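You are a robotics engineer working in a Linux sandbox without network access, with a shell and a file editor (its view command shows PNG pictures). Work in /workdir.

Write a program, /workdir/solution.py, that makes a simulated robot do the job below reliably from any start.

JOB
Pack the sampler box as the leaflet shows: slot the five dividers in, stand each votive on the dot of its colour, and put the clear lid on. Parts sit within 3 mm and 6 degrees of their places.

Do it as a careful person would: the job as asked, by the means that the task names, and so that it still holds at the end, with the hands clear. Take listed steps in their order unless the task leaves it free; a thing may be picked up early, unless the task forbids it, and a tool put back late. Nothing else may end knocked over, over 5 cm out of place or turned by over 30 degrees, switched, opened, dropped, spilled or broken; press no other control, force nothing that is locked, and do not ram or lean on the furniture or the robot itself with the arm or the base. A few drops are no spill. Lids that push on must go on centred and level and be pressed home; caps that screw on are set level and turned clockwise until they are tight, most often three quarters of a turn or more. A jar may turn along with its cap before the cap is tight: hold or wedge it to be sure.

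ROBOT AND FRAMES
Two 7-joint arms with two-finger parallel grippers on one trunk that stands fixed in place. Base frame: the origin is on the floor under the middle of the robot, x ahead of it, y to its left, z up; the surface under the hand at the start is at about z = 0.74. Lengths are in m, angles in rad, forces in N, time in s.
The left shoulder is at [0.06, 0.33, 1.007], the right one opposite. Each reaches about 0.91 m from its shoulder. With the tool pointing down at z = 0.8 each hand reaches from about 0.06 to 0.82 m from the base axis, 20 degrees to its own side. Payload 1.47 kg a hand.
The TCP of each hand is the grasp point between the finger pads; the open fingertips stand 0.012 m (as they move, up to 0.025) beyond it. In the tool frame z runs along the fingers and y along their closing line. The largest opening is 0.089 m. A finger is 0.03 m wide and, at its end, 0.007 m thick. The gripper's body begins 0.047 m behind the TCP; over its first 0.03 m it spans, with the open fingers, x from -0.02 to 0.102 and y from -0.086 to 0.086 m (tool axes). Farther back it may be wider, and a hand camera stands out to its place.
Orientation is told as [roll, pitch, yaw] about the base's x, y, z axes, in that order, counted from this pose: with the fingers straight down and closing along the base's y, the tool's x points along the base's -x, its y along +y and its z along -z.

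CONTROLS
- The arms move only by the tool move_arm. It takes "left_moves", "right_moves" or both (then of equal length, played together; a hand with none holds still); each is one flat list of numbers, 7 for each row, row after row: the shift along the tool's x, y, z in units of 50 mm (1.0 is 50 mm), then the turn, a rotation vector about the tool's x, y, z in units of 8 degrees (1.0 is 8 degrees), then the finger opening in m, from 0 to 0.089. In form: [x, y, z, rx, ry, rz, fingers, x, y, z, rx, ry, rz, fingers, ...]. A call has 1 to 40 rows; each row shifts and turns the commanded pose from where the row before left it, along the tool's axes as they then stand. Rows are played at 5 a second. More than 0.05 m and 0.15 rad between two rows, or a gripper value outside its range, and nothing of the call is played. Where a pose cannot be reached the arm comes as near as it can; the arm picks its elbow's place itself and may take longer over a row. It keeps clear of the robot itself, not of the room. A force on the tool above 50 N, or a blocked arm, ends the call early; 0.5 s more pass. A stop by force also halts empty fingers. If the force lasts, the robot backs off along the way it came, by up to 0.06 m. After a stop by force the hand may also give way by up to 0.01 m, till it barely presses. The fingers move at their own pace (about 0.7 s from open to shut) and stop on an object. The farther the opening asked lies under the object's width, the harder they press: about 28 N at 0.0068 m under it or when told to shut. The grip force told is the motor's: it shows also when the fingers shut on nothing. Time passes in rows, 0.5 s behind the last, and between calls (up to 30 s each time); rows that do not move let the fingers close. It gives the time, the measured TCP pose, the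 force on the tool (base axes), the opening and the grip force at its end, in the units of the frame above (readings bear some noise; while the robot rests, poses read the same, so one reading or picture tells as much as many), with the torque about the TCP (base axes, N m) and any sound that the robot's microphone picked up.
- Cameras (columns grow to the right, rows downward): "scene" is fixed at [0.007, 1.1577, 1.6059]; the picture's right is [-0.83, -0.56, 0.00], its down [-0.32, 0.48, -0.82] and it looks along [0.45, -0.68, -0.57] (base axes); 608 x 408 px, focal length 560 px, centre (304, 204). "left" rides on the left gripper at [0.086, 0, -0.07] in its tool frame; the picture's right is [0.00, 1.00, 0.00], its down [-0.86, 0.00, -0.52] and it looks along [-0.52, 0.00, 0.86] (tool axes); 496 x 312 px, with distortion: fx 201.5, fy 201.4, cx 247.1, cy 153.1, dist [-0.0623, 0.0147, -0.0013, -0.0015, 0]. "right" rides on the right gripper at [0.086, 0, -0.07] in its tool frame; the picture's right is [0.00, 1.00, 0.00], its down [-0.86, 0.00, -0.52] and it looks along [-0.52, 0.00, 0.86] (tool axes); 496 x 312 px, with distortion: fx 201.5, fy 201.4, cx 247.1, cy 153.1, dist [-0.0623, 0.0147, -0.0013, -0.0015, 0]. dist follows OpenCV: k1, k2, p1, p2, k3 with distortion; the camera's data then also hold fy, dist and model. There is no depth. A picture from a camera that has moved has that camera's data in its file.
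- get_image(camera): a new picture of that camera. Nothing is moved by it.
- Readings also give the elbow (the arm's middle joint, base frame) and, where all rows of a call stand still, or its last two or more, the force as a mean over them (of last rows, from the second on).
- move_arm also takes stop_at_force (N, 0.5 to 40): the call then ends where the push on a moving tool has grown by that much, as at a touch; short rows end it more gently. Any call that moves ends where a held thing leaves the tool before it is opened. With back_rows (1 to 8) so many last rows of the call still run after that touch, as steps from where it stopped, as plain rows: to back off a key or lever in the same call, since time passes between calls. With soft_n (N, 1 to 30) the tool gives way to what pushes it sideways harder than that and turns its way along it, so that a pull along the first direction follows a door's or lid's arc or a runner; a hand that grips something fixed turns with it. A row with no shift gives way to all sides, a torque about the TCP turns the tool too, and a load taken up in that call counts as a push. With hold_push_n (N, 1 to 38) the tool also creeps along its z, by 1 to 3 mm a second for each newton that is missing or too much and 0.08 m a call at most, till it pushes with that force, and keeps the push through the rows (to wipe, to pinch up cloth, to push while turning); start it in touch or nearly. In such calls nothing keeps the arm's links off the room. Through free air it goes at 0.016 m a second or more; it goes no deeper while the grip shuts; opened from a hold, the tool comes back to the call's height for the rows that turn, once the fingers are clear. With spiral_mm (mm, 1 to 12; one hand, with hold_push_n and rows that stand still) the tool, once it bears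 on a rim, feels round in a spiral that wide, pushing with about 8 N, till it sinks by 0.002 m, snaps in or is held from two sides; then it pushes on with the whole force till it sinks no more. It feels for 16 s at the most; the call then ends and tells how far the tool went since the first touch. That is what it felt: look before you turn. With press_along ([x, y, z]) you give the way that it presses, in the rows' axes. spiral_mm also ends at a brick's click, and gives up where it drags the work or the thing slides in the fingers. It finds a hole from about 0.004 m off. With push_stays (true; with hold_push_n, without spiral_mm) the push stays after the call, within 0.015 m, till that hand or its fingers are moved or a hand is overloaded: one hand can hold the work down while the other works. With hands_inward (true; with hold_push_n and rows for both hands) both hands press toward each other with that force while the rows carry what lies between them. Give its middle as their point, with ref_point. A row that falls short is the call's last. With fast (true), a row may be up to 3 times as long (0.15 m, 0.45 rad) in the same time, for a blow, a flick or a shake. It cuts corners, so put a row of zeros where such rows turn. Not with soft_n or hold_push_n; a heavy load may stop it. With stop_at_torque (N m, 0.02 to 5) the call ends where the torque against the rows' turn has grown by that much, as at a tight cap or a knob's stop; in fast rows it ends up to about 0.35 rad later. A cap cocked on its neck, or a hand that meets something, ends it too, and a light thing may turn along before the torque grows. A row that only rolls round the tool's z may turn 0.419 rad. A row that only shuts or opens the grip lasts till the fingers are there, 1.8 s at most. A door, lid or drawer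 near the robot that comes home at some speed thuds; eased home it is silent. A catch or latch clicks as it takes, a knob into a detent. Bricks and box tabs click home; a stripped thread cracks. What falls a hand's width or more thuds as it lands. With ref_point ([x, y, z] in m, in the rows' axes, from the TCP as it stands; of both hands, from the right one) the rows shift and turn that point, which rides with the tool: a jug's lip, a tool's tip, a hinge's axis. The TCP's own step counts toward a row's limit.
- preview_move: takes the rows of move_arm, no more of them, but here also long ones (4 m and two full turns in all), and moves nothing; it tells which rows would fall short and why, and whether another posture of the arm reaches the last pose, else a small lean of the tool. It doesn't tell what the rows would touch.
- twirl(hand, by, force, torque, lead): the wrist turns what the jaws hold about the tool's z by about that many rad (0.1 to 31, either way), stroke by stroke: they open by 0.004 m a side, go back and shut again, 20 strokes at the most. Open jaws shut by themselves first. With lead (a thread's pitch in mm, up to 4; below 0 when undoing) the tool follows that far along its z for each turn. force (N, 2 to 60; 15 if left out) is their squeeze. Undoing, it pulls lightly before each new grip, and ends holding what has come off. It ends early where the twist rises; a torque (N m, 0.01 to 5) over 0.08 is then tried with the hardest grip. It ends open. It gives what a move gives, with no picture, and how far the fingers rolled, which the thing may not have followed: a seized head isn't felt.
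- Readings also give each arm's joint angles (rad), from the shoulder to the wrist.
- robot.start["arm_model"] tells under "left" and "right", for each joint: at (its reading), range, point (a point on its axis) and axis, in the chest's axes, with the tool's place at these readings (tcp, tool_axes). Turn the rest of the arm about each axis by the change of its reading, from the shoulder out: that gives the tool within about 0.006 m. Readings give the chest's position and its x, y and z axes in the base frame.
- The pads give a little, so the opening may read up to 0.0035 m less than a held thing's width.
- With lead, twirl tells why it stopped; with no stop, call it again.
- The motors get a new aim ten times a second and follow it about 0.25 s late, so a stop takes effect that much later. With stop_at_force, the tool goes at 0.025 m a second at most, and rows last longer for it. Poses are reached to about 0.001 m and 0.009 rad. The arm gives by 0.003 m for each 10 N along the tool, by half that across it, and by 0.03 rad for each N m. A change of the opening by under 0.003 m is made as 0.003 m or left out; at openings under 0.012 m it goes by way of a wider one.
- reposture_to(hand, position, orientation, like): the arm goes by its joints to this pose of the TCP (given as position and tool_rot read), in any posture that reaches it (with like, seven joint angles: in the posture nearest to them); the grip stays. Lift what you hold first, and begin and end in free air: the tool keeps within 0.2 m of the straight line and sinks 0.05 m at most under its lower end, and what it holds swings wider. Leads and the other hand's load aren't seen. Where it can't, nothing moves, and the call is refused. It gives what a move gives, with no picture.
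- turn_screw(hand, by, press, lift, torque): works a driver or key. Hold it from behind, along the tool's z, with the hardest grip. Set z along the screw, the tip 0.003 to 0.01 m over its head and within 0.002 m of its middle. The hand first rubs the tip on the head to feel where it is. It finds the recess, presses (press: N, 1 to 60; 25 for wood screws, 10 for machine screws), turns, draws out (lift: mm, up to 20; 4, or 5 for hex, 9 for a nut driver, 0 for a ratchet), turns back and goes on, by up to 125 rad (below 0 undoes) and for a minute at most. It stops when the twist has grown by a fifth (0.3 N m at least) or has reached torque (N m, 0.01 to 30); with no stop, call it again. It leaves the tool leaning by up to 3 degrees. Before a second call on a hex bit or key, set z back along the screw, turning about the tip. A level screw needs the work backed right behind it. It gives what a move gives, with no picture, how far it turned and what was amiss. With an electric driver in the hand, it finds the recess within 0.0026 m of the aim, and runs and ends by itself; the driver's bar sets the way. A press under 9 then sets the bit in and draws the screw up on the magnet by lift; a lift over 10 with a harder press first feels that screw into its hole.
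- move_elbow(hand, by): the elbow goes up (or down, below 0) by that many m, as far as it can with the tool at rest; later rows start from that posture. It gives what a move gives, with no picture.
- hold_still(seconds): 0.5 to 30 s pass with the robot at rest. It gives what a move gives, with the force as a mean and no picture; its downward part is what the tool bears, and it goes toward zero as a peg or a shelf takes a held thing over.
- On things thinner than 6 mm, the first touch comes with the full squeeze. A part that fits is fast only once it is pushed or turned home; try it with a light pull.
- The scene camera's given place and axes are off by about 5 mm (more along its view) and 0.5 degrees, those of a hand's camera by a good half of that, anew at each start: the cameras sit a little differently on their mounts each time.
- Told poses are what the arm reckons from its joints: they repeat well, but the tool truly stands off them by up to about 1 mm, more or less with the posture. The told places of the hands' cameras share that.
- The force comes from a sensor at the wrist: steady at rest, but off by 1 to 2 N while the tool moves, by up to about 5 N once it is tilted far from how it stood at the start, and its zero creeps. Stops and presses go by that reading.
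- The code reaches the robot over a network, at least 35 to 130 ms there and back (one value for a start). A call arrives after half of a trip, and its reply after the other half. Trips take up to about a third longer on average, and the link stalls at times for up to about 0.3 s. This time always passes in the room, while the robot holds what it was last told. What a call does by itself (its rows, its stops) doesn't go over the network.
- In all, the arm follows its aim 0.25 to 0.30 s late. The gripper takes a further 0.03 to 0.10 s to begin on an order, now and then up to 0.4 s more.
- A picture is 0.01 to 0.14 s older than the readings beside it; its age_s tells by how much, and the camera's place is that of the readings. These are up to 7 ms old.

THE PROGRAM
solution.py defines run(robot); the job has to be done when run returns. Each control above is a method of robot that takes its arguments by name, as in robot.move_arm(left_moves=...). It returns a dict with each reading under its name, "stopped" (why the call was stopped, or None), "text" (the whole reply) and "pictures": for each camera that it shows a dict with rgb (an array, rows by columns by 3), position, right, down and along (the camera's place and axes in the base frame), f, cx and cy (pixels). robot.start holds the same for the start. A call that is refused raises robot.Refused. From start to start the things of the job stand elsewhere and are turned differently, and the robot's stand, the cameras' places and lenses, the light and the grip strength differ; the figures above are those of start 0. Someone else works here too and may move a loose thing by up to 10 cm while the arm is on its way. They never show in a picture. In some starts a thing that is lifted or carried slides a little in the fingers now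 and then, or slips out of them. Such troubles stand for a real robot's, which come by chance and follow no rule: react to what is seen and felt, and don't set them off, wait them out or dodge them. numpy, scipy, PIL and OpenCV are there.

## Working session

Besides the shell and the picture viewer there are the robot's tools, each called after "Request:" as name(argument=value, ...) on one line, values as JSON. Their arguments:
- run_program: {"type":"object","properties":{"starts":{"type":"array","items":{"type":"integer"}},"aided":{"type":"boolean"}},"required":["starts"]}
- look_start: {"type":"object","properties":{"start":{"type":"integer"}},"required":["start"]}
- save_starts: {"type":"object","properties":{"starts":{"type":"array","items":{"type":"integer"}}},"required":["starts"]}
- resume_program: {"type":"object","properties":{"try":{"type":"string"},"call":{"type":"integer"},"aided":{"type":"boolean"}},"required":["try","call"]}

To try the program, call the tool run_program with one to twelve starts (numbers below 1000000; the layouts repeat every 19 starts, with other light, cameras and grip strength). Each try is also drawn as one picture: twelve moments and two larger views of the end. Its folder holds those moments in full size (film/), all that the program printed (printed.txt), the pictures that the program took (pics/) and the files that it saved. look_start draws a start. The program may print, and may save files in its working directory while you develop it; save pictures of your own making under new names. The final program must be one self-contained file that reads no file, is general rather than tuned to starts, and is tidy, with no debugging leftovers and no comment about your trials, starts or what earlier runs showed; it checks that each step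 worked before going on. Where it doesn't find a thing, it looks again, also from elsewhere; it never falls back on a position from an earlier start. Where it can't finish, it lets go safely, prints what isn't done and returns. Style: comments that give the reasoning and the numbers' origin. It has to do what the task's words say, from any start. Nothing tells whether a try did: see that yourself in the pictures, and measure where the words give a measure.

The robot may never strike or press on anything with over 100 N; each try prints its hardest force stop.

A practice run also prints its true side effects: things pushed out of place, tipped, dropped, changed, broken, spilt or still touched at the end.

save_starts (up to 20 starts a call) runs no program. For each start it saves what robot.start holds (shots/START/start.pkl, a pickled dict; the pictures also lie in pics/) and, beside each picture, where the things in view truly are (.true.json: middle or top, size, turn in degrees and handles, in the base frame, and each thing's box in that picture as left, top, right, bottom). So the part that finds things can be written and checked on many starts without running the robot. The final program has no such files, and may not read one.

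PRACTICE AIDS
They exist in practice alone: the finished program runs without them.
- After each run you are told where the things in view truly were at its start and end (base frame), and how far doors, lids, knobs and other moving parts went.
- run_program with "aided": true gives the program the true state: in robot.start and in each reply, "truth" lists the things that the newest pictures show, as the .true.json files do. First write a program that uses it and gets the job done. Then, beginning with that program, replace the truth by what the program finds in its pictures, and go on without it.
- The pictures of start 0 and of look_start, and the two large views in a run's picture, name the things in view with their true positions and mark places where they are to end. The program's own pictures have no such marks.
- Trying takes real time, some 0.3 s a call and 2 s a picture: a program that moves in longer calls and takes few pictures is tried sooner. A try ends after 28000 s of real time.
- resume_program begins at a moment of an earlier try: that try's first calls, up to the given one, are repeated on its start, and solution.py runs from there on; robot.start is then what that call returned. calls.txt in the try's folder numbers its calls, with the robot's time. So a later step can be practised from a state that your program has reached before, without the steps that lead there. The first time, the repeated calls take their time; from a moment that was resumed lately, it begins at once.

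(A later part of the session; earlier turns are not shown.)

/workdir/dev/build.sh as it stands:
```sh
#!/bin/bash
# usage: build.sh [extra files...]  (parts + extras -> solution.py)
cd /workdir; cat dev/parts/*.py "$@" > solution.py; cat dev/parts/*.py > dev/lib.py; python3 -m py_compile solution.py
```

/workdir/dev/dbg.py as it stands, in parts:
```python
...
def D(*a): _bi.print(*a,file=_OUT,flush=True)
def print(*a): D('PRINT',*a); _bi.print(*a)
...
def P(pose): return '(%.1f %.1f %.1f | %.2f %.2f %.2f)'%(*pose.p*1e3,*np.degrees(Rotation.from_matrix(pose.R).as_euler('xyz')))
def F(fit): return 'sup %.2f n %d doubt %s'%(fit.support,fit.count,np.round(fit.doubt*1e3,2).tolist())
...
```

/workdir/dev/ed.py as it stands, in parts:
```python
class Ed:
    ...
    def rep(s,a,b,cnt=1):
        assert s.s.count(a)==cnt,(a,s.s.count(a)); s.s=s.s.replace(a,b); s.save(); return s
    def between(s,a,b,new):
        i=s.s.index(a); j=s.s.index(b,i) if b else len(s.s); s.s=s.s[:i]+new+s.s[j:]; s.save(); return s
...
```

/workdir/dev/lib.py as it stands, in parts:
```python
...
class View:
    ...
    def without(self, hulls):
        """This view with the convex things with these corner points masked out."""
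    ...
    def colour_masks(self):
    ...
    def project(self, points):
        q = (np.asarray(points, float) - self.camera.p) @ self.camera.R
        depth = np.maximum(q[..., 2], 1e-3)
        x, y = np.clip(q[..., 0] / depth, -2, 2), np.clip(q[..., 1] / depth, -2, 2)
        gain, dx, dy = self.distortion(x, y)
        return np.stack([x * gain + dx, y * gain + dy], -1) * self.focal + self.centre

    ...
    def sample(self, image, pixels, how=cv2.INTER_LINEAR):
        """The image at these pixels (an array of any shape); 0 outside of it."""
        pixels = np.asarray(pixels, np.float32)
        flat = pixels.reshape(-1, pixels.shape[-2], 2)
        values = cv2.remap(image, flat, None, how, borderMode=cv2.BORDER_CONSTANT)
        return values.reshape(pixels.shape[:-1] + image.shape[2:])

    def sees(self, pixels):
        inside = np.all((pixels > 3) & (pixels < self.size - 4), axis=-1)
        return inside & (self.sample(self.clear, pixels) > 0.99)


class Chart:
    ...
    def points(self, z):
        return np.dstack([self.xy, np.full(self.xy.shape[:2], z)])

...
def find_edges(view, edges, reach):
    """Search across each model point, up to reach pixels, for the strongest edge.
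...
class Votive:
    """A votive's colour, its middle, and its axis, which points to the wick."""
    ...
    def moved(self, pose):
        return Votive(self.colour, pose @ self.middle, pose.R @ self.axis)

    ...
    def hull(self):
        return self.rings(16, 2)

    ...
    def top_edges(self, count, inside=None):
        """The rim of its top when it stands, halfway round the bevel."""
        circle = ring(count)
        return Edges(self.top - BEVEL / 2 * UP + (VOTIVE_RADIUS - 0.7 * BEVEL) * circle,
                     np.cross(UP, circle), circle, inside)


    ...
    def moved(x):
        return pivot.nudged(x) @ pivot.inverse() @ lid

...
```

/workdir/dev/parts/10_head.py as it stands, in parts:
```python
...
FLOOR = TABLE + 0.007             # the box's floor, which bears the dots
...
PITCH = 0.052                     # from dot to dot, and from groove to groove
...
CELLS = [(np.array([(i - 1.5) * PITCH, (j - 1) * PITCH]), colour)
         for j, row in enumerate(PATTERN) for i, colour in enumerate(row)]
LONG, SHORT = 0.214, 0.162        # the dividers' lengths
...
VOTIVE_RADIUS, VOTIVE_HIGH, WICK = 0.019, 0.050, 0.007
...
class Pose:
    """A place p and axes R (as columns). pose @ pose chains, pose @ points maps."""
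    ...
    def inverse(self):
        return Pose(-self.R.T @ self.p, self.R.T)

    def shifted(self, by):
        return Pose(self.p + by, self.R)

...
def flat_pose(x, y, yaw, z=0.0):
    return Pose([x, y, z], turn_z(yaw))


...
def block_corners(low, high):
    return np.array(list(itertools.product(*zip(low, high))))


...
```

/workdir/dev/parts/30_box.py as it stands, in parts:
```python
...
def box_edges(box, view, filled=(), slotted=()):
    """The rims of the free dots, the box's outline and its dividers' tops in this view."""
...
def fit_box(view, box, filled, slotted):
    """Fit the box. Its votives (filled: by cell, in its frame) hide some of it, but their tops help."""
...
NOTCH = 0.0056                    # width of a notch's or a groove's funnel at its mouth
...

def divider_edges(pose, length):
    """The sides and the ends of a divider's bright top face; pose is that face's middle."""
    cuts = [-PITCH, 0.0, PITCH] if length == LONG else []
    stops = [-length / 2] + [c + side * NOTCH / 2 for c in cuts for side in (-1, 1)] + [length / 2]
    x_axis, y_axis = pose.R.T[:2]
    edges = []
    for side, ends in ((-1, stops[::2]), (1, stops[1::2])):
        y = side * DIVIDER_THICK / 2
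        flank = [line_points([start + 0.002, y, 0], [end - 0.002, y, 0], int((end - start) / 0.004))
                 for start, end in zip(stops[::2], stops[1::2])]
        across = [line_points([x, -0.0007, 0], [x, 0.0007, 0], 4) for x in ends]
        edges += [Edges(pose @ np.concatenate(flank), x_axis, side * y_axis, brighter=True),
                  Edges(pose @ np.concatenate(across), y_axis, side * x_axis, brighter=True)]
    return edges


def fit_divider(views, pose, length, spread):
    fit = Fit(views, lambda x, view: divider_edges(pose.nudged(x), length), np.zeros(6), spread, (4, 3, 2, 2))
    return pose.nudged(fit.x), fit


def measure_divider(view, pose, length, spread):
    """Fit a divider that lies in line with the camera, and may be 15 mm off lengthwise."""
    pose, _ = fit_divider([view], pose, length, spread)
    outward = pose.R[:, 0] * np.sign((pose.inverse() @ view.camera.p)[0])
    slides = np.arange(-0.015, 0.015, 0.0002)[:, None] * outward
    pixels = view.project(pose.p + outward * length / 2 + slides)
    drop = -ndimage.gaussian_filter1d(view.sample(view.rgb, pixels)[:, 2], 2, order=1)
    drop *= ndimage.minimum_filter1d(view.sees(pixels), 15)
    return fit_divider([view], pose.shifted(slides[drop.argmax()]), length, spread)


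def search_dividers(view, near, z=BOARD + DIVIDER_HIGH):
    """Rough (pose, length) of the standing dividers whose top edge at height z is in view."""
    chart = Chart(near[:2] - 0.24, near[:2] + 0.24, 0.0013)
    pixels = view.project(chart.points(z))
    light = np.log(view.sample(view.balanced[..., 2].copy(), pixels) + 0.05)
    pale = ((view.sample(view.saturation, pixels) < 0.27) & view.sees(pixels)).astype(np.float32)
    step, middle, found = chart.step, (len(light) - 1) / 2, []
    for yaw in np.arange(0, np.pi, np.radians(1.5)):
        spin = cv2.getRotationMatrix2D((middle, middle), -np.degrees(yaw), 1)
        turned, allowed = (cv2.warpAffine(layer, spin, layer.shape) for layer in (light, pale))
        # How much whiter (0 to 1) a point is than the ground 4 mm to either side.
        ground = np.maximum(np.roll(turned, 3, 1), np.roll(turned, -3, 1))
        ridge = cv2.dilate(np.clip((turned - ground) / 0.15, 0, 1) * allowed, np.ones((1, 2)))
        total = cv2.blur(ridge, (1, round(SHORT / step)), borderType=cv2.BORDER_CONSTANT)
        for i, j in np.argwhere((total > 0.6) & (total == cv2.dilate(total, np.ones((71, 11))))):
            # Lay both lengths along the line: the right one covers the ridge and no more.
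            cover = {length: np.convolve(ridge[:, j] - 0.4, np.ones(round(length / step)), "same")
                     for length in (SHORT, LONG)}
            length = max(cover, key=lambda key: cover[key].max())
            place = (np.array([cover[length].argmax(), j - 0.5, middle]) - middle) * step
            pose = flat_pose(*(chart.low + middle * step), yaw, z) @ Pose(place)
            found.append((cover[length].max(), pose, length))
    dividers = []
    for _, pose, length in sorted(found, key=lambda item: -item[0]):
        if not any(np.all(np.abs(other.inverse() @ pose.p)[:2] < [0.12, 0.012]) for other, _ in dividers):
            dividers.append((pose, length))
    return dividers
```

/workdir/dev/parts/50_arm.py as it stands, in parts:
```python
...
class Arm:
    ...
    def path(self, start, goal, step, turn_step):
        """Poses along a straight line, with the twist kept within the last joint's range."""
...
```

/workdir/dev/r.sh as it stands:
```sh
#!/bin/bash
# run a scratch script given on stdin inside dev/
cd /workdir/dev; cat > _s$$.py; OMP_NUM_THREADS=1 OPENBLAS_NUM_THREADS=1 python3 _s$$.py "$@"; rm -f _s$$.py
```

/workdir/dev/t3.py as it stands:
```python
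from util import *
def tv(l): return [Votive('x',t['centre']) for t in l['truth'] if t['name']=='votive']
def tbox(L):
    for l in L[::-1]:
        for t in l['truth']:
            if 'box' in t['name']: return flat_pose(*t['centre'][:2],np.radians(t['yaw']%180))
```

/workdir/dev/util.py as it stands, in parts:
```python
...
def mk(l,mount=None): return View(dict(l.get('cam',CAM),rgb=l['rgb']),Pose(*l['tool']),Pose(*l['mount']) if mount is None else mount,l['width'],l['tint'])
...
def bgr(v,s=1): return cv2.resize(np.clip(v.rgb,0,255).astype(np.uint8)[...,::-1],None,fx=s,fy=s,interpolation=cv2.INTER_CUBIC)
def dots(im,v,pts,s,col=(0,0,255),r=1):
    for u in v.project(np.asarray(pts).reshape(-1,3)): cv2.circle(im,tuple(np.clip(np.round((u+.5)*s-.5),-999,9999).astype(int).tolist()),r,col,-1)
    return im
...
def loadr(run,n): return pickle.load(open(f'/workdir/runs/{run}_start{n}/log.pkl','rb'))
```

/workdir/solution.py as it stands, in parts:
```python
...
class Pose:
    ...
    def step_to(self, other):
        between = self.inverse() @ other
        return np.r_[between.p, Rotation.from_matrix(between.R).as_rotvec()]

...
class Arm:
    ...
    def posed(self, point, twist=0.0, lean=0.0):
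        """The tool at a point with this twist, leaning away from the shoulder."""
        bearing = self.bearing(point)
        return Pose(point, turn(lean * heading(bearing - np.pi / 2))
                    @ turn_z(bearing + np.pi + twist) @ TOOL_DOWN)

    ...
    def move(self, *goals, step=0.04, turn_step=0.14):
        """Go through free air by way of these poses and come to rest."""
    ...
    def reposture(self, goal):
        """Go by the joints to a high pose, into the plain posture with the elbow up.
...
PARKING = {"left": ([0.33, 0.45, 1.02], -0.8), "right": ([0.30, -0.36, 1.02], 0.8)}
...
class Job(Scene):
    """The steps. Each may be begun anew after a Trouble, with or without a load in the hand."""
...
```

```bash
cd /workdir/dev; sed -n 680,700p ../runs/017_start6/dbg.txt | cut -c1-230; tail -14 ../runs/017_start6/calls.txt | cut -c1-250
```

```text
lid before (778.6 -228.6 797.9 | -0.00 -0.00 90.01) sup 0.75 n 290 doubt [0.03, 0.03, 0.05, 0.0, 0.0, 0.41] hold (-2.3 0.0 31.9 | -172.04 -0.80 -84.29)
  mv r n=4 t=725.7 p=[776.7, -229.0, 859.5] miss=[0.2, 0.2, 0.4] [0.2, -0.0, -0.1] F=[0.3, 0.0, 0.3] w=0.0401/0 el=[0.32, -0.29, 1.14] q=[0.2, 0.9, -0.0, 1.0, 0.0, 1.1, 0.0]  
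  mv r n=7 t=727.7 p=[776.6, -228.6, 830.3] miss=[0.2, -0.2, -0.4] [0.1, 0.1, 0.3] F=[0.2, 0.0, 0.3] w=0.0401/0 el=[0.33, -0.29, 1.13] q=[0.2, 1.0, -0.0, 1.0, 0.0, 1.0, 0.0]  
  mv r n=2 t=729.1 p=[776.6, -228.6, 830.3] miss=[0.1, -0.2, -0.3] [0.1, 0.1, 0.3] F=[0.1, 0.3, 0.3] w=0.0236/26 el=[0.33, -0.29, 1.13] q=[0.2, 1.0, -0.0, 1.0, 0.0, 1.0, 0.0]  
  mv r n=6 t=731.0 p=[776.3, -229.0, 874.5] miss=[-0.2, 0.1, 0.3] [-0.1, 0.1, -0.2] F=[0.3, -0.3, -1.9] w=0.0236/26 el=[0.32, -0.29, 1.14] q=[0.2, 0.9, -0.0, 1.0, 0.0, 1.1, 0.0]  
  mv r n=17 t=735.0 p=[624.9, 37.7, 896.6] miss=[0.4, -0.6, 0.3] [0.0, -0.1, -0.1] F=[-0.1, -0.2, -1.9] w=0.0236/26 el=[0.25, -0.2, 1.2] q=[0.6, 0.7, 0.0, 1.3, -0.1, 1.0, 0.6]  
  [pic 105 right put_lid_on/attempt/work t=735 cpu=63]
box (625.9 35.4 0.0 | 0.00 0.00 86.53) sup 0.62 n 184 doubt [0.05, 0.04, 0.63]
held lid (-3.0 -0.0 32.3 | -171.95 -0.78 -84.56) sup 0.76 n 223 doubt [0.03, 0.08, 0.03, 0.59, 0.64, 0.33] rel (2.6 0.0 54.8 | 0.07 -0.04 0.56)
  mv r n=5 t=737.1 p=[624.1, 35.8, 861.1] miss=[-0.3, -0.5, 0.5] [0.1, -0.2, 0.0] F=[0.0, 0.0, -1.7] w=0.0236/26 el=[0.25, -0.2, 1.19] q=[0.6, 0.7, 0.0, 1.4, -0.1, 0.9, 0.6]  
  [pic 106 right put_lid_on/attempt/work t=737 cpu=64]
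box (626.3 35.5 0.0 | 0.00 0.00 86.57) sup 0.59 n 163 doubt [0.05, 0.05, 0.66]
box (626.3 35.5 0.0 | 0.00 0.00 86.56) sup 0.61 n 155 doubt [0.05, 0.05, 0.68]
held lid (-3.1 0.3 32.0 | -172.46 -0.94 -84.58) sup 0.71 n 207 doubt [0.03, 0.08, 0.03, 0.57, 0.66, 0.35] rel (0.5 0.7 19.3 | -0.48 0.09 0.01)
  mv r n=10 t=741.0 p=[625.4, 35.5, 842.0] miss=[2.0, -0.0, -6.2] [0.2, 0.0, 0.0] F=[-2.6, -2.1, 6.5] w=0.0236/26 el=[0.25, -0.2, 1.19] q=[0.6, 0.7, 0.0, 1.4, -0.1, 0.9, 0.6] fell short 
PRINT put_lid_on: the right arm: fell short
  mv r n=2 t=742.0 p=[625.4, 35.5, 842.0] miss=[0.0, 0.0, 0.0] [-0.0, 0.1, -0.0] F=[-1.5, -1.4, 5.5] w=0.0236/26 el=[0.25, -0.2, 1.19] q=[0.6, 0.7, 0.0, 1.4, -0.1, 0.9, 0.6]  
  mv r n=6 t=743.9 p=[624.2, 35.3, 890.7] miss=[-2.1, -0.1, 6.2] [-0.2, -0.2, 0.0] F=[0.2, 0.0, -1.9] w=0.0236/26 el=[0.25, -0.2, 1.2] q=[0.6, 0.7, 0.0, 1.3, -0.1, 1.0, 0.6] fell short 
PRINT not finished: the right arm: fell short
  mv r n=20 t=748.5 p=[298.8, -358.5, 1020.1] miss=[0.0, -1.9, -0.1] [-0.2, 0.1, -0.1] F=[0.5, 0.0, -1.9] w=0.0236/25 el=[-0.12, -0.41, 1.23] q=[0.3, -0.9, -0.3, 2.6, -0.2, 1.5, -0.5]  
cpu 64.258802971
351 724.1 s get_image
352 725.7 s move_arm
353 727.7 s move_arm
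354 729.1 s move_arm
355 731.0 s move_arm
356 735.0 s move_arm
357 735.1 s get_image
358 737.1 s move_arm
359 737.2 s get_image
360 741.0 s move_arm
361 742.0 s move_arm
362 743.9 s move_arm
363 748.5 s move_arm
364 749.8 s reposture_to
```

```bash
cd /workdir/dev; grep -n -A2 'fell short' ../runs/017_start5/dbg.txt | grep ' mv ' | head -12 | cut -c1-230; grep -h 'fell short' ../runs/01[3-6]*/dbg.txt | grep ' mv ' | wc -l
```

```text
601:  mv r n=22 t=676.6 p=[363.4, 239.4, 875.9] miss=[6.5, 31.3, 16.0] [-0.4, -19.7, -4.4] F=[-1.2, 1.4, -1.4] w=0.0367/20 el=[0.14, -0.1, 1.18] q=[1.2, 0.8, 0.2, 1.3, -1.1, 1.4, 2.0] fell short 
603-  mv r n=2 t=677.6 p=[363.3, 239.3, 875.6] miss=[-0.3, 0.1, 0.1] [-0.1, -0.1, -0.0] F=[-0.9, 1.6, -1.3] w=0.0367/20 el=[0.14, -0.1, 1.18] q=[1.2, 0.8, 0.2, 1.3, -1.1, 1.4, 2.0]  
604-  mv r n=2 t=678.7 p=[363.3, 239.3, 875.6] miss=[-0.2, 0.1, 0.1] [-0.1, -0.1, -0.0] F=[-1.1, 1.4, -1.2] w=0.0367/20 el=[0.14, -0.1, 1.18] q=[1.2, 0.8, 0.2, 1.3, -1.1, 1.4, 2.0]  
609:  mv r n=9 t=680.4 p=[363.4, 239.3, 875.6] miss=[6.4, 31.4, 16.1] [-0.3, -19.5, -4.5] F=[-1.0, 1.4, -1.2] w=0.0367/20 el=[0.14, -0.1, 1.18] q=[1.2, 0.8, 0.2, 1.3, -1.1, 1.4, 2.0] fell short 
611-  mv r n=2 t=681.4 p=[363.3, 239.3, 875.6] miss=[-0.1, 0.0, -0.1] [0.0, 0.0, 0.0] F=[-1.0, 1.3, -1.3] w=0.0367/19 el=[0.14, -0.1, 1.18] q=[1.2, 0.8, 0.2, 1.3, -1.1, 1.4, 2.0]  
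612-  mv r n=2 t=682.5 p=[363.3, 239.3, 875.6] miss=[-0.0, 0.0, -0.1] [0.0, 0.0, 0.0] F=[-0.9, 1.4, -1.4] w=0.0367/20 el=[0.14, -0.1, 1.18] q=[1.2, 0.8, 0.2, 1.3, -1.1, 1.4, 2.0]  
617:  mv r n=9 t=684.2 p=[363.3, 239.3, 875.6] miss=[6.3, 31.5, 16.0] [-0.3, -19.5, -4.5] F=[-1.1, 1.2, -1.3] w=0.0367/20 el=[0.14, -0.1, 1.18] q=[1.2, 0.8, 0.2, 1.3, -1.1, 1.4, 2.0] fell short 
619-  mv r n=2 t=685.2 p=[363.3, 239.3, 875.6] miss=[0.0, 0.0, 0.0] [0.0, 0.0, 0.0] F=[-0.9, 1.4, -1.2] w=0.0367/20 el=[0.14, -0.1, 1.18] q=[1.2, 0.8, 0.2, 1.3, -1.1, 1.4, 2.0]  
620-  mv r n=2 t=686.3 p=[363.4, 239.3, 875.6] miss=[0.1, -0.0, 0.1] [0.0, 0.0, -0.0] F=[-0.9, 1.3, -1.5] w=0.0367/20 el=[0.14, -0.1, 1.18] q=[1.2, 0.8, 0.2, 1.3, -1.1, 1.4, 2.0]  
625:  mv r n=9 t=688.0 p=[363.3, 239.3, 875.6] miss=[6.3, 31.5, 16.0] [-0.3, -19.5, -4.5] F=[-0.9, 1.4, -1.4] w=0.0367/20 el=[0.14, -0.1, 1.18] q=[1.2, 0.8, 0.2, 1.3, -1.1, 1.4, 2.0] fell short 
627-  mv r n=2 t=689.1 p=[363.3, 239.3, 875.6] miss=[0.0, 0.0, 0.0] [0.0, 0.0, 0.0] F=[-0.8, 1.2, -1.3] w=0.0367/20 el=[0.14, -0.1, 1.18] q=[1.2, 0.8, 0.2, 1.3, -1.1, 1.4, 2.0]  
628-  mv r n=2 t=690.2 p=[363.3, 239.3, 875.6] miss=[0.0, 0.0, 0.0] [0.0, 0.0, -0.0] F=[-0.9, 1.4, -1.1] w=0.0367/20 el=[0.14, -0.1, 1.18] q=[1.2, 0.8, 0.2, 1.3, -1.1, 1.4, 2.0]  
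2
```

```bash
cd /workdir/dev; cat > exp4.py <<'EOF'

def run(robot):
    job = Job(robot)
    for arm in job.arms:
        arm.reposture(arm.posed(*PARKING[arm.side]))
    arm = job.right
    def rows(poses):
        out=[]; last=arm.aim
        for pose in poses:
            step = last.step_to(pose); out += [*step[:3] / 0.05, *step[3:] / np.radians(8), arm.opening]; last=pose
        return [float(v) for v in out]
    def show(r): D({k:v for k,v in r.items() if k not in ('pictures','truth','text')}); D('TEXT',r['text'][:1500])
    a=arm.posed(np.array([0.5,0.0,0.95]),0.0)
    b=arm.posed(np.array([0.37,0.30,0.9]),0.0,1.1)
    c=arm.posed(np.array([1.1,0.0,0.95]),0.0)
    t=robot.start['time_s']
    for goals in ([a],[a,b],[a,c]):
        r=robot.preview_move(right_moves=rows(goals)); show(r)
    arm.move(a)
    try: arm.move(c)
    except Trouble as e: D(e)
    show(arm.reading)
    arm.move(a)
    show(arm.reading)
    D(robot.start['arm_model']['right'])
EOF
cd /workdir; cat dev/parts/*.py > solution.py; sed -n '1,/^def V/p' dev/dbg.py >> solution.py; cat dev/exp4.py >> solution.py; python3 -m py_compile solution.py
```

```text
(no output)
```

Request:
run_program(starts=[0], aided=true)

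```text
start 0: the program ran to its end; ended at 12 s after 8 calls; force stops 0; side effects: none; picture: runs/018_start0/film.png
truly, at the start (base frame, m): sampler box middle [0.575, 0.094, 0.757], turned -83.0 degrees; long divider middle [0.619, -0.173, 0.762], turned -90.0 degrees; long divider middle [0.588, -0.173, 0.762], turned -90.0 degrees; short divider middle [0.557, -0.173, 0.762], turned -90.0 degrees; short divider middle [0.526, -0.173, 0.762], turned -90.0 degrees; short divider middle [0.495, -0.173, 0.762], turned -90.0 degrees; votive middle [0.577, 0.42, 0.773], turned -90.0 degrees; votive middle [0.644, 0.286, 0.773], turned -90.0 degrees; votive middle [0.51, 0.353, 0.773], turned -90.0 degrees; votive middle [0.644, 0.42, 0.773], turned -90.0 degrees; votive middle [0.742, 0.265, 0.773], turned -10.0 degrees; votive middle [0.577, 0.353, 0.773], turned -90.0 degrees; votive middle [0.806, 0.451, 0.765], turned 96.0 degrees; votive middle [0.51, 0.286, 0.773], turned -90.0 degrees; votive middle [0.644, 0.353, 0.773], turned -90.0 degrees; votive middle [0.51, 0.42, 0.773], turned -90.0 degrees
truly, at the end (base frame, m): sampler box middle [0.575, 0.094, 0.757], turned -83.0 degrees; long divider middle [0.619, -0.173, 0.762], turned -90.0 degrees; long divider middle [0.588, -0.173, 0.762], turned -90.0 degrees; short divider middle [0.557, -0.173, 0.762], turned -90.0 degrees; short divider middle [0.526, -0.173, 0.762], turned -90.0 degrees; short divider middle [0.495, -0.173, 0.762], turned -90.0 degrees; votive middle [0.577, 0.42, 0.773], turned -90.0 degrees; votive middle [0.644, 0.286, 0.773], turned -90.0 degrees; votive middle [0.51, 0.353, 0.773], turned -90.0 degrees; votive middle [0.644, 0.42, 0.773],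 turned -90.0 degrees; votive middle [0.742, 0.265, 0.773], turned -10.0 degrees; votive middle [0.577, 0.353, 0.773], turned -90.0 degrees; votive middle [0.806, 0.451, 0.765], turned 96.0 degrees; votive middle [0.51, 0.286, 0.773], turned -90.0 degrees; votive middle [0.644, 0.353, 0.773], turned -90.0 degrees; votive middle [0.51, 0.42, 0.773], turned -90.0 degrees
```

```bash
cd /workdir; cut -c1-900 runs/018_start0/dbg.txt
```

```text
{'stopped': None, 'every row is in reach': ''}
TEXT every row is in reach
{'stopped': None, 'every row is in reach': ''}
TEXT every row is in reach
{'stopped': None, 'right hand would fall short': 'row 2 (row 2: the arm is stretched; short by 0.426 m and 0.227 rad; no clear posture reaches the last pose from here)'}
TEXT right hand would fall short: row 2 (row 2: the arm is stretched; short by 0.426 m and 0.227 rad; no clear posture reaches the last pose from here)
  mv r n=13 t=8.6 p=[500.4, -0.3, 949.6] miss=[0.1, 0.5, 0.4] [0.1, -0.2, -0.2] F=[0.1, -0.2, 0.3] w=0.0888/0 el=[0.19, -0.28, 1.27] q=[0.2, 0.3, 0.5, 1.7, -0.2, 1.1, 0.1]  
  mv r n=17 t=10.2 p=[674.6, -0.6, 951.2] miss=[-405.7, -128.1, -1.2] [0.0, 0.3, -13.6] F=[-0.3, -0.6, 1.1] w=0.0888/0 el=[0.31, -0.2, 1.09] q=[0.4, 1.1, 0.3, 0.4, -0.3, 1.7, 0.0] fell short 
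the right arm: fell short
{'stopped': None, 'time_s': 10.2, 'left_position': [0.3299, 0.45, 1.0201], 'left_tool_rot': [-0.002, 0.002, 2.76], 'left_force': [0.0, -0.1, 0.1], 'left_wrist_torque': [0.0, 0.0, 0.0], 'left_grip_width': 0.0888, 'left_grip_force': 0.2, 'left_joint angles': [-0.394, -0.639, -0.017, 2.452, -0.012, 1.325, -0.789], 'left_elbow': [-0.0631, 0.2802, 1.273], 'right_position': [0.6746, -0.0006, 0.9512], 'right_tool_rot': [0.0, 0.005, -2.597], 'right_force': [-0.3, -0.6, 1.1], 'right_wrist_torque': [0.07, -0.05, 0.01], 'right_grip_width': 0.0888, 'right_grip_force': 0.4, 'right_joint angles': [0.428, 1.115, 0.337, 0.379, -0.304, 1.662, 0.007], 'right_elbow': [0.312, -0.1962, 1.0909], 'right hand out of reach, approached as far as the arm can': 'row 5 (row 5: the arm is stretched; short by 0.006 m and 0.0 rad)', "right joints allow a turn about the tool's z of": [3.142, -3.142], 'chest position': [
TEXT time_s: 10.2
left_position: [0.3299, 0.45, 1.0201]
left_tool_rot: [-0.002, 0.002, 2.76]
left_force: [0.0, -0.1, 0.1]
left_wrist_torque: [0.0, 0.0, 0.0]
left_grip_width: 0.0888
left_grip_force: 0.2
left_joint angles: [-0.394, -0.639, -0.017, 2.452, -0.012, 1.325, -0.789]
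left_elbow: [-0.0631, 0.2802, 1.273]
right_position: [0.6746, -0.0006, 0.9512]
right_tool_rot: [0.0, 0.005, -2.597]
right_force: [-0.3, -0.6, 1.1]
right_wrist_torque: [0.07, -0.05, 0.01]
right_grip_width: 0.0888
right_grip_force: 0.4
right_joint angles: [0.428, 1.115, 0.337, 0.379, -0.304, 1.662, 0.007]
right_elbow: [0.312, -0.1962, 1.0909]
right hand out of reach, approached as far as the arm can: row 5 (row 5: the arm is stretched; short by 0.006 m and 0.0 rad)
right joints allow a turn about the tool's z of: [3.142, -3.142]
chest position: [-0.0003, 0.0, 1.007]
chest axes: [[1.0, 0.0, 0.0001], [0.0, 1.0, 0.0], [-0.0001, 0.0, 1.0]]
  mv r n=7 t=12.3 p=[498.6, 0.2, 948.8] miss=[-1.0, -1.0, 1.2] [-0.2, -0.0, 0.0] F=[0.2, 0.2, 0.3] w=0.0888/0 el=[0.18, -0.27, 1.27] q=[0.4, 0.3, 0.3, 1.7, -0.1, 1.1, 0.1]  
{'stopped': None, 'time_s': 12.3, 'left_position': [0.33, 0.45, 1.0201], 'left_tool_rot': [-0.002, 0.002, 2.76], 'left_force': [-0.1, 0.1, 0.1], 'left_wrist_torque': [-0.01, -0.03, 0.01], 'left_grip_width': 0.0888, 'left_grip_force': 0.0, 'left_joint angles': [-0.394, -0.639, -0.019, 2.452, -0.01, 1.326, -0.789], 'left_elbow': [-0.0631, 0.2798, 1.274], 'right_position': [0.4986, 0.0002, 0.9488], 'right_tool_rot': [0.004, 0.0, -2.499], 'right_force': [0.2, 0.2, 0.3], 'right_wrist_torque': [-0.03, 0.03, 0.0], 'right_grip_width': 0.0888, 'right_grip_force': 0.1, 'right_joint angles': [0.389, 0.29, 0.29, 1.74, -0.094, 1.126, 0.068], 'right_elbow': [0.176, -0.2659, 1.274], "right joints allow a turn about the tool's z of": [3.142, -3.665], 'chest position': [-0.0002, 0.0, 1.007], 'chest axes': [[1.0, 0.0, 0.0], [0.0, 1.0, 0.0], [0.0, 0.0, 1.0]]}
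TEXT time_s: 12.3
left_position: [0.33, 0.45, 1.0201]
left_tool_rot: [-0.002, 0.002, 2.76]
left_force: [-0.1, 0.1, 0.1]
left_wrist_torque: [-0.01, -0.03, 0.01]
left_grip_width: 0.0888
left_grip_force: 0.0
left_joint angles: [-0.394, -0.639, -0.019, 2.452, -0.01, 1.326, -0.789]
left_elbow: [-0.0631, 0.2798, 1.274]
right_position: [0.4986, 0.0002, 0.9488]
right_tool_rot: [0.004, 0.0, -2.499]
right_force: [0.2, 0.2, 0.3]
right_wrist_torque: [-0.03, 0.03, 0.0]
right_grip_width: 0.0888
right_grip_force: 0.1
right_joint angles: [0.389, 0.29, 0.29, 1.74, -0.094, 1.126, 0.068]
right_elbow: [0.176, -0.2659, 1.274]
right joints allow a turn about the tool's z of: [3.142, -3.665]
chest position: [-0.0002, 0.0, 1.007]
chest axes: [[1.0, 0.0, 0.0], [0.0, 1.0, 0.0], [0.0, 0.0, 1.0]]
{'at': [0.5613, 0.17436, 0.16127, 1.63677, -0.02827, 1.33238, -2.41571], 'range': [[-3.05433, 3.05433], [-2.02458, 2.05949], [-3.05433, 3.05433], [-0.05236, 3.15905], [-3.05433, 3.05433], [-1.65806, 3.10669], [-3.05433, 3.05433]], 'point': [[0.06, -0.33, 0.0], [0.06, -0.33, 0.0], [0.103, -0.3029, 0.2886], [0.1418, -0.2686, 0.2796], [0.4056, -0.037, 0.2741], [0.4056, -0.037, 0.2741], [0.4624, 0.0136, 0.1771]], 'axis': [[0.0, 0.0, 1.0], [-0.5323, 0.8466, 0.0], [0.1469, 0.0924, 0.9848], [-0.6592, 0.7515, 0.0278], [0.7262, 0.6458, -0.2358], [-0.6644, 0.7474, 0.0005], [0.0, 0.0006, -1.0]], 'slides': [False, False, False, False, False, False, False], 'tcp': [0.4624, 0.0136, 0.0273], 'tool_axes': [[-1.0, -0.0008, 0.0], [-0.0008, 1.0, 0.0006], [0.0, 0.0006, -1.0]]}
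```

```bash
cd /workdir/dev; sed -n 745,760p ../runs/017_start0/dbg.txt | cut -c1-170; grep '^check' ../runs/017_start0/dbg.txt | tail -12 | cut -c1-120 | head -3; ./r.sh <<'EOF'
from t3 import *
ims=[]
for st,k,box in ((0,115,flat_pose(.5734,.0957,np.radians(96.6))),(6,106,flat_pose(.6263,.0355,np.radians(86.56)))):
    L=loadr('017',st); v=mk(L[k]); print(P(tbox(L)))
    box=flat_pose(*box.p[:2],tbox(L).yaw)
    filled={i:Votive(c,np.r_[xy,FLOOR+VOTIVE_HIGH/2]) for i,(xy,c) in enumerate(CELLS)}
    b,fit=fit_box(v,box,filled,range(5)); print(P(b),F(fit))
    im=bgr(v,2)
    around=v.without([x.moved(b).hull() for x in filled.values()])
    for view,es in ((around,box_edges(b,v,filled,range(5))),(v,[x.moved(b).top_edges(16,x.colour) for x in filled.values()])):
        for e in es:
            found,normal,inv,good=find_edges(view,e,2)
            err=np.abs(np.sum((view.project(e.points)-found)*normal,1))
            ok=good&(err<.8)
            dots(im,v,e.points[inv&ok],2,(0,255,0),2); dots(im,v,e.points[inv&~ok],2,(0,0,255),2)
    ims.append(im)
cv2.imwrite('/workdir/v/a.png',np.vstack(ims))
EOF
```

```text
  [pic 112 right view_of/<genexpr>/measure_lid t=783 cpu=81]
  mv r n=29 t=789.3 p=[727.0, -188.6, 923.6] miss=[-0.3, 0.2, -0.5] [0.0, -0.2, 0.1] F=[-0.2, 0.0, 0.2] w=0.0888/0 el=[0.31, -0.29, 1.16] q=[0.1, 0.9, 0.2, 0.9, -0.2, 1.4
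  [pic 113 right view_of/<genexpr>/measure_lid t=789 cpu=81]
lid (728.1 -171.8 798.8 | -0.00 0.00 90.13) sup 0.68 n 469 doubt [0.04, 0.03, 0.05, 0.0, 0.0, 0.43]
  mv r n=21 t=795.7 p=[728.1, -172.6, 899.3] miss=[-0.1, 0.8, -0.4] [0.3, 0.0, 0.1] F=[-0.1, -0.3, 0.7] w=0.0404/0 el=[0.31, -0.27, 1.15] q=[0.2, 0.9, -0.0, 0.9, 0.0, 1.3
  [pic 114 right take_lid/put_lid_on/attempt t=796 cpu=83]
lid before (729.0 -172.6 798.3 | -0.00 0.00 90.01) sup 0.63 n 249 doubt [0.04, 0.04, 0.07, 0.0, 0.0, 0.59] hold (0.0 0.0 30.1 | 180.00 0.00 -84.29)
  mv r n=4 t=797.2 p=[728.8, -173.4, 858.5] miss=[-0.3, 0.8, -0.1] [0.3, 0.0, 0.0] F=[-0.1, 0.4, 0.6] w=0.0404/0 el=[0.32, -0.27, 1.15] q=[0.2, 0.9, -0.0, 1.0, 0.0, 1.2, 
  mv r n=8 t=799.4 p=[728.9, -173.6, 828.1] miss=[-0.2, 1.0, 0.3] [-0.2, 0.2, 0.0] F=[0.0, 0.2, 0.5] w=0.0404/0 el=[0.32, -0.27, 1.14] q=[0.2, 0.9, -0.0, 1.1, 0.0, 1.2, 0
  mv r n=2 t=800.8 p=[728.9, -173.3, 828.2] miss=[-0.1, 0.4, 0.1] [-0.0, 0.1, 0.0] F=[0.2, 0.3, 0.3] w=0.0236/28 el=[0.32, -0.27, 1.14] q=[0.2, 0.9, -0.0, 1.1, 0.0, 1.2, 
  mv r n=6 t=802.6 p=[729.0, -173.2, 873.0] miss=[-0.1, 0.6, 0.4] [-0.2, 0.2, 0.0] F=[0.2, 0.2, -1.7] w=0.0236/28 el=[0.31, -0.27, 1.15] q=[0.2, 0.9, -0.0, 1.0, 0.0, 1.3,
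  mv r n=17 t=806.6 p=[572.8, 94.2, 895.0] miss=[0.3, -0.4, -0.7] [0.1, 0.0, 0.1] F=[0.0, 0.1, -1.7] w=0.0236/28 el=[0.25, -0.18, 1.18] q=[0.6, 0.8, 0.1, 1.1, -0.1, 1.2, 
  [pic 115 right put_lid_on/attempt/work t=807 cpu=83]
box (573.4 95.7 0.0 | 0.00 0.00 96.34) sup 0.55 n 166 doubt [0.06, 0.04, 0.77]
  mv r n=20 t=812.0 p=[561.3, 3.0, 1016.6] miss=[-0.6, 0.8, -0.7] [0.2, 0.2, -0.2] F=[0.0, 0.1, -1.6] w=0.0236/28 el=[0.23, -0.26, 1.24] q=[0.3, 0.5, 0.4, 1.3, -0.2, 1.4,
  [pic 116 right view_of/<genexpr>/wide_views t=812 cpu=84]
check 0 blue(-77.7 -50.6 772.0 | 0.00 0.00 1.00) sup 0.94 n 75 doubt [0.08, 0.07] off 1.4
check 1 green(-26.0 -51.1 772.0 | 0.00 0.00 1.00) sup 0.70 n 56 doubt [0.09, 0.07] off 0.9
check 2 yellow(25.6 -50.7 772.0 | 0.00 0.00 1.00) sup 0.85 n 68 doubt [0.08, 0.06] off 1.3
(574.0 95.0 0.0 | 0.00 0.00 97.00)
(573.1 95.7 0.0 | 0.00 0.00 96.49) sup 0.53 n 162 doubt [0.08, 0.05, 0.92]
(626.0 36.0 0.0 | 0.00 0.00 87.00)
(626.4 35.4 0.0 | 0.00 0.00 86.55) sup 0.49 n 134 doubt [0.05, 0.05, 0.71]
```

View /workdir/v/a.png

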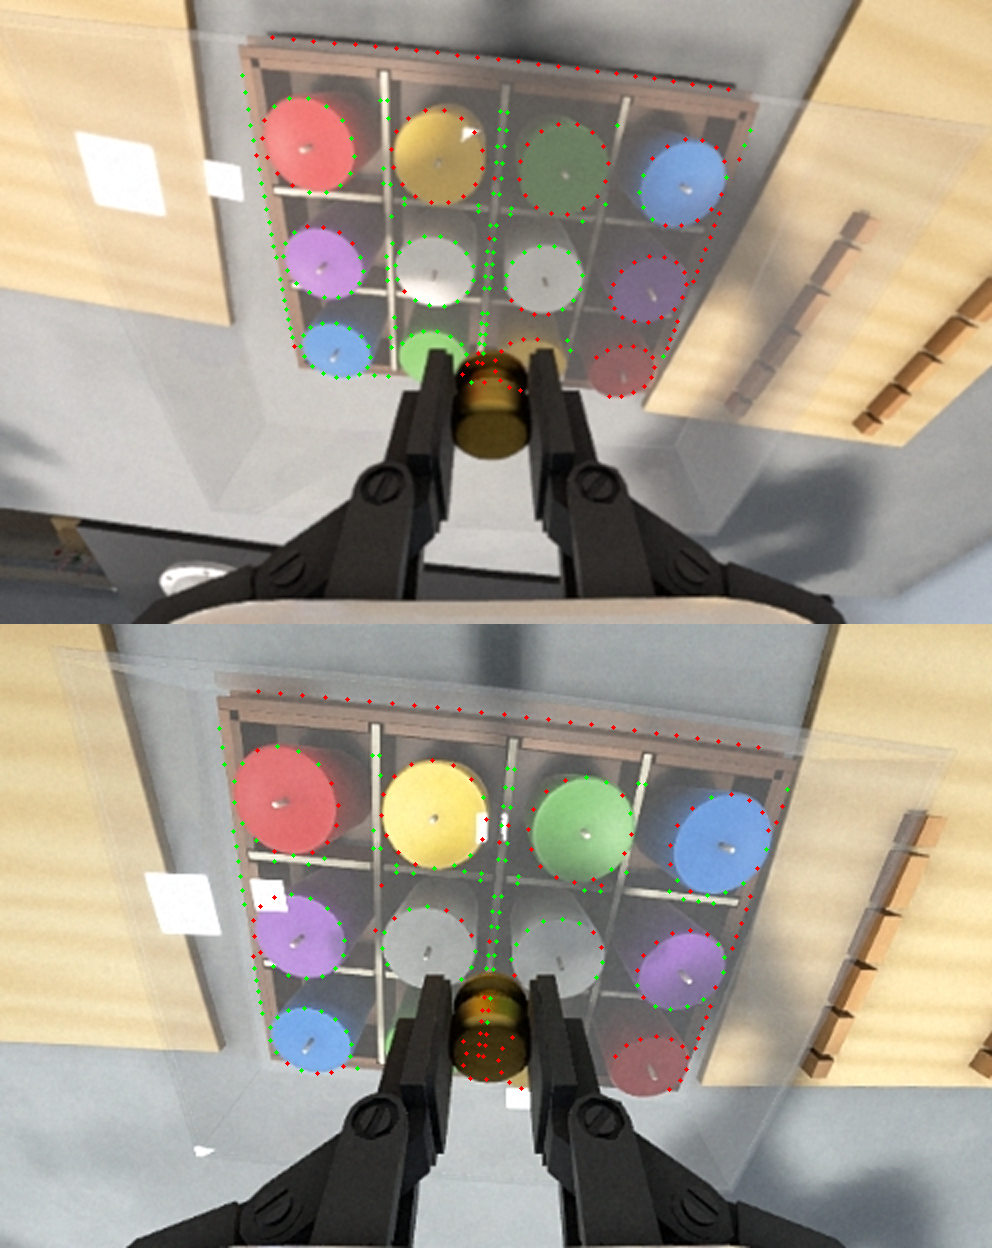

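```bash
cd /workdir/dev; ./r.sh <<'EOF'
from t3 import *
for run,st in (('017',0),('017',6),('017',4),('016',8)):
    L=loadr(run,st)
    ks=[k for k,l in enumerate(L) if l['tag'].startswith('put_lid_on')][:2]
    for k in ks:
        out=[]
        for haze in (0,.1,.16,.22,.28):
            v=mk(L[k])
            b=np.maximum(v.balanced-haze,0.01)/(1-haze)
            v.balanced=b
            hue,v.saturation,v.value=cv2.split(cv2.cvtColor(b,cv2.COLOR_RGB2HSV)); v.hue=(hue+40)%360-40
            v.masks=v.colour_masks()
            knob=v.tool@block_corners([-.013,-.013,.004],[.013,.013,.03])
            box=tbox(L)
            filled={i:Votive(c,np.r_[xy,FLOOR+VOTIVE_HIGH/2]) for i,(xy,c) in enumerate(CELLS)}
            b,fit=fit_box(v.without([knob]),box,filled,range(5)); out.append('%.2f/%d (%.1f %.1f %.2f)'%(fit.support,fit.count,*(b.p-box.p)[:2]*1e3,np.degrees(b.yaw-box.yaw)))
        print(st,k,' '.join(out))
EOF
```

```text
0 115 0.54/153 (-0.9 0.7 -0.50) 0.63/178 (-1.0 0.6 -0.58) 0.69/193 (-1.0 0.6 -0.57) 0.72/201 (-1.1 0.6 -0.61) 0.78/217 (-0.8 0.6 -0.59)
0 127 0.53/149 (-1.0 0.7 -0.41) 0.64/180 (-1.4 0.7 -0.63) 0.68/194 (-1.2 0.7 -0.56) 0.74/211 (-1.2 0.6 -0.56) 0.76/216 (-1.2 0.6 -0.55)
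6 105 0.58/162 (0.1 -0.7 -0.48) 0.65/182 (0.0 -0.8 -0.50) 0.72/203 (0.0 -0.8 -0.50) 0.74/207 (0.0 -0.8 -0.50) 0.75/211 (0.0 -0.8 -0.50)
6 106 0.51/125 (0.4 -0.6 -0.44) 0.58/141 (0.2 -0.6 -0.45) 0.66/160 (0.1 -0.6 -0.46) 0.68/166 (0.1 -0.6 -0.47) 0.70/171 (0.0 -0.6 -0.50)
4 100 0.66/185 (0.1 -0.2 -0.46) 0.75/208 (0.1 -0.2 -0.47) 0.76/210 (0.1 -0.2 -0.47) 0.78/216 (0.1 -0.2 -0.47) 0.78/218 (0.1 -0.2 -0.47)
4 101 0.66/161 (0.1 -0.1 -0.45) 0.75/185 (0.0 -0.0 -0.52) 0.76/188 (0.1 -0.0 -0.52) 0.78/192 (0.0 -0.0 -0.52) 0.79/195 (0.0 -0.0 -0.52)
8 118 0.57/163 (-1.4 -0.9 -0.27) 0.64/182 (-1.4 -0.8 -0.31) 0.65/185 (-1.4 -0.9 -0.29) 0.69/198 (-1.4 -0.9 -0.23) 0.74/211 (-1.4 -0.9 -0.18)
8 119 0.45/110 (-1.8 -0.9 -0.51) 0.54/132 (-1.5 -0.9 -0.38) 0.57/138 (-1.5 -0.9 -0.38) 0.61/148 (-1.4 -0.9 -0.34) 0.66/160 (-1.3 -0.9 -0.24)
```

```bash
cd /workdir/dev; grep -v '  mv' ../runs/017_start1/dbg.txt | sed -n '/^rack/,$p' | grep -v '^box\|^votive' | sed 's/doubt \[[^]]*\]//' | head -40 | cut -c1-140
```

```text
rack (589.6 -319.8 776.1 | 0.00 -0.00 88.16) sup 0.93 n 119 
  [pic 16 right insert_divider/slot_divider/attempt t=113 cpu=9]
held (-0.0 -0.2 11.9 | 179.97 -9.14 0.19) sup 1.00 n 42  rel (0.4 -0.6 40.2 | -0.07 0.26 -0.17)
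  [pic 17 right insert_divider/slot_divider/attempt t=114 cpu=9]
held (-0.0 -0.2 11.9 | 179.97 -9.15 0.20) sup 1.00 n 42  rel (0.1 -0.9 33.7 | -0.10 0.26 -0.19)
  [pic 18 right insert_divider/slot_divider/attempt t=115 cpu=9]
held (-0.0 -0.2 11.9 | 179.97 -9.13 0.19) sup 1.00 n 42  rel (0.2 -0.8 33.5 | 0.22 -0.18 0.31)
  [pic 19 right insert_divider/slot_divider/attempt t=116 cpu=9]
held (-0.0 -0.2 11.9 | 179.97 -9.14 0.17) sup 1.00 n 42  rel (0.2 -0.9 35.0 | 0.18 -0.15 0.32)
  [pic 20 right insert_divider/slot_divider/attempt t=118 cpu=9]
held (-0.0 -0.2 11.9 | 179.97 -9.14 0.19) sup 1.00 n 42  rel (0.2 -0.8 34.9 | 0.19 -0.15 -0.19)
  [pic 21 right insert_divider/slot_divider/attempt t=119 cpu=9]
held (-0.0 -0.2 11.9 | 179.97 -9.14 0.18) sup 1.00 n 42  rel (-0.4 -0.1 35.0 | 0.22 -0.16 -0.20)
inserted (0.3 0.1 -0.1 | 0.23 -0.09 -0.12) [-1.4, 0.3, 3.6] [-0.07, 0.04, 0.01]
  [pic 22 right view_of/divider_is_in/slot_divider t=130 cpu=10]
seat (-0.1 -0.6 0.1 | -0.00 0.05 -0.04) sup 0.96 n 123 
  [pic 23 right take_divider/slot_divider/attempt t=136 cpu=10]
rack (621.0 -320.6 776.1 | -0.00 -0.00 88.14) sup 0.99 n 127 
PRINT slot_divider[1]: the right arm: stopped in row 8 (right hand): the held thing left the tool; the commanded pose is now the measured on
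LOST (621.2 -318.6 848.6 | -179.71 -9.11 -91.88)
  [pic 24 right view_of/<genexpr>/wide_views t=153 cpu=10]
  [pic 25 right view_of/<genexpr>/<genexpr> t=161 cpu=11]
divider 0.162 (527.8 -317.0 776.0 | 0.00 0.00 88.34) sup 1.00 n 88 
divider 0.162 (558.9 -318.0 776.0 | 0.00 0.00 88.32) sup 1.00 n 88 
divider 0.214 (621.0 -313.3 776.0 | 0.00 -0.00 88.43) sup 0.74 n 90 
divider 0.162 (496.8 -316.0 776.0 | 0.00 -0.00 88.30) sup 1.00 n 88 
  [pic 26 right view_of/<genexpr>/<genexpr> t=168 cpu=12]
divider 0.214 (621.0 -319.9 776.0 | -0.00 0.00 88.29) sup 0.97 n 124 
divider 0.162 (528.3 -317.9 776.0 | 0.00 -0.00 88.05) sup 1.00 n 88 
divider 0.162 (559.2 -318.8 776.0 | 0.00 -0.00 88.00) sup 1.00 n 88 
divider 0.162 (497.4 -316.8 776.0 | 0.00 0.00 88.05) sup 1.00 n 88 
  [pic 27 right take_divider/slot_divider/attempt t=176 cpu=12]
rack (620.9 -333.7 776.1 | -0.00 -0.00 88.28) sup 0.71 n 91 
  [pic 28 right insert_divider/slot_divider/attempt t=191 cpu=13]
held (0.7 -0.3 12.1 | 179.97 -9.17 0.19) sup 0.72 n 29  rel (-0.3 -0.6 41.6 | -0.19 -0.36 -0.31)
  [pic 29 right insert_divider/slot_divider/attempt t=192 cpu=13]
held (0.7 -0.3 12.1 | 179.96 -9.17 0.24) sup 0.70 n 28  rel (-0.0 -0.7 34.9 | 0.18 -0.08 0.12)
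inserted (-0.2 -0.2 23.9 | -0.11 0.17 0.08) [0.0, 0.0, -0.3] [0.01, 0.0, 0.01]
PRINT slot_divider[1]: the divider did not go home
  [pic 30 right insert_divider/slot_divider/attempt t=199 cpu=13]
```

```bash
cd /workdir/dev; cat ed.py; python3 - <<'EOF'
import sys; sys.path.insert(0,'/workdir/dev')
from ed import Ed
e=Ed('30_box.py')
e.rep('''def divider_edges(pose, length):
    """The sides and the ends of a divider's bright top face; pose is that face's middle."""
    cuts = [-PITCH, 0.0, PITCH] if length == LONG else []
    stops = [-length / 2] + [c + side * NOTCH / 2 for c in cuts for side in (-1, 1)] + [length / 2]
''','''def divider_stops(length):
    """Where along a divider its bright top face begins and ends, by turns."""
    cuts = [-PITCH, 0.0, PITCH] if length == LONG else []
    return [-length / 2] + [cut + side * NOTCH / 2 for cut in cuts for side in (-1, 1)] + [length / 2]


def divider_edges(pose, length):
    """The sides and the ends of a divider's top face; pose is that face's middle."""
    stops = divider_stops(length)
''')
e.between('''    pose, _ = fit_divider([view], pose, length, spread)
''','''def search_dividers''','''    plain = fit_divider([view], pose, length, spread)
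    along, slides, merit = plain[0].R[:, 0], np.arange(-0.015, 0.015, 0.0002)[:, None], 0.0
    for number, stop in enumerate(divider_stops(length)):
        pixels = view.project(plain[0].p + (stop + slides) * along)
        rise = ndimage.gaussian_filter1d(view.sample(view.rgb, pixels)[:, 2], 2, order=1)
        merit += (-1) ** number * rise * ndimage.minimum_filter1d(view.sees(pixels), 15)
    slid = fit_divider([view], plain[0].shifted(slides[merit.argmax()] * along), length, spread)
    return max(plain, slid, key=lambda pair: pair[1].support)


''')
EOF
sed -n '/^def measure_divider/,/^def search_dividers/p' parts/30_box.py; ./build.sh dev/dbg.py; ./r.sh <<'EOF'
from t3 import *
import re
rng=np.random.default_rng(0)
def parse(s): 
    x=[float(a) for a in re.findall(r'-?\d+\.?\d*',s)[:6]]; return Pose(np.array(x[:3])/1e3,Rotation.from_euler('xyz',x[3:],degrees=True).as_matrix())
for kind in ('rack','held'):
  bad=0;n=0;sups=[]
  for st in (0,1,2,4,5,6):
    L=loadr('017',st); k=None; idx=0
    for line in open(f'/workdir/runs/017_start{st}/dbg.txt'):
        m=re.match(r'  \[pic (\d+)',line)
        if m: k=int(m.group(1))
        if line.startswith('seat'): idx+=1
        if line.startswith(kind+' (') and idx<5:
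            v=mk(L[k]); pose=parse(line); length=LONG if idx<2 else SHORT
            if kind=='held': pose=v.tool@pose
            spread=[0.003, 0.003, 1e-4, 1e-6, 1e-6, 0.03] if kind=='rack' else [0.001, 0.001, 0.0003, 1e-6, 0.003, 0.01]
            res=[]
            for s in (-.012,-.005,0,.003,.011):
                p,fit=measure_divider(v,pose.shifted(s*pose.R[:,0]),length,spread)
                res.append(((pose.inverse()@p.p)[0]*1e3,fit.support))
            n+=1; res=np.array(res); sups.append(res[:,1].min())
            if np.abs(res[:,0]).max()>.5: 
                bad+=1
                if bad<12: print(kind,st,k,length,np.round(res[:,0],1),np.round(res[:,1],2))
  print(kind,n,bad,np.percentile(sups,[0,10,50]))
EOF
```

```text
class Ed:
    def __init__(s,p): s.p='/workdir/dev/parts/'+p if '/' not in p else p; s.s=open(s.p).read()
    def rep(s,a,b,cnt=1):
        assert s.s.count(a)==cnt,(a,s.s.count(a)); s.s=s.s.replace(a,b); s.save(); return s
    def between(s,a,b,new):
        i=s.s.index(a); j=s.s.index(b,i) if b else len(s.s); s.s=s.s[:i]+new+s.s[j:]; s.save(); return s
    def save(s): open(s.p,'w').write(s.s)
def measure_divider(view, pose, length, spread):
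    """Fit a divider that lies in line with the camera, and may be 15 mm off lengthwise."""
    plain = fit_divider([view], pose, length, spread)
    along, slides, merit = plain[0].R[:, 0], np.arange(-0.015, 0.015, 0.0002)[:, None], 0.0
    for number, stop in enumerate(divider_stops(length)):
        pixels = view.project(plain[0].p + (stop + slides) * along)
        rise = ndimage.gaussian_filter1d(view.sample(view.rgb, pixels)[:, 2], 2, order=1)
        merit += (-1) ** number * rise * ndimage.minimum_filter1d(view.sees(pixels), 15)
    slid = fit_divider([view], plain[0].shifted(slides[merit.argmax()] * along), length, spread)
    return max(plain, slid, key=lambda pair: pair[1].support)


def search_dividers(view, near, z=BOARD + DIVIDER_HIGH):
rack 1 27 0.214 [-24.2   0.   13.4  13.4  13.4] [0.66 0.71 1.   1.   1.  ]
rack 28 1 [0.6583 0.9143 0.9904]
held 0 20 0.214 [2. 2. 2. 2. 2.] [0.95 0.95 0.95 0.95 0.95]
held 0 21 0.214 [2.1 2.1 2.1 2.1 2.1] [0.9 0.9 0.9 0.9 0.9]
held 0 24 0.162 [ 0.  -3.4  0.   0.  -0. ] [1. 1. 1. 1. 1.]
held 0 25 0.162 [-0.  -0.   0.   1.6 -0. ] [1. 1. 1. 1. 1.]
held 0 28 0.162 [ 0.  -5.4  0.   2.2  0. ] [1. 1. 1. 1. 1.]
held 0 29 0.162 [0.  0.  0.  2.2 0. ] [1. 1. 1. 1. 1.]
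held 0 30 0.162 [0. 0. 0. 2. 0.] [1. 1. 1. 1. 1.]
held 0 34 0.162 [0.1 0.1 0.1 1.7 0. ] [1. 1. 1. 1. 1.]
held 1 16 0.214 [-1.8 -1.8  0.   1.8 -1.8] [0.9 0.9 1.  0.9 0.9]
held 1 17 0.214 [-1.9 -1.8  0.  -1.8 -1.8] [0.9 0.9 1.  0.9 0.9]
held 1 18 0.214 [-1.8 -1.8 -0.  -1.8 -1.8] [0.9 0.9 1.  0.9 0.9]
held 88 39 [0.6585 0.8067 1.    ]
```

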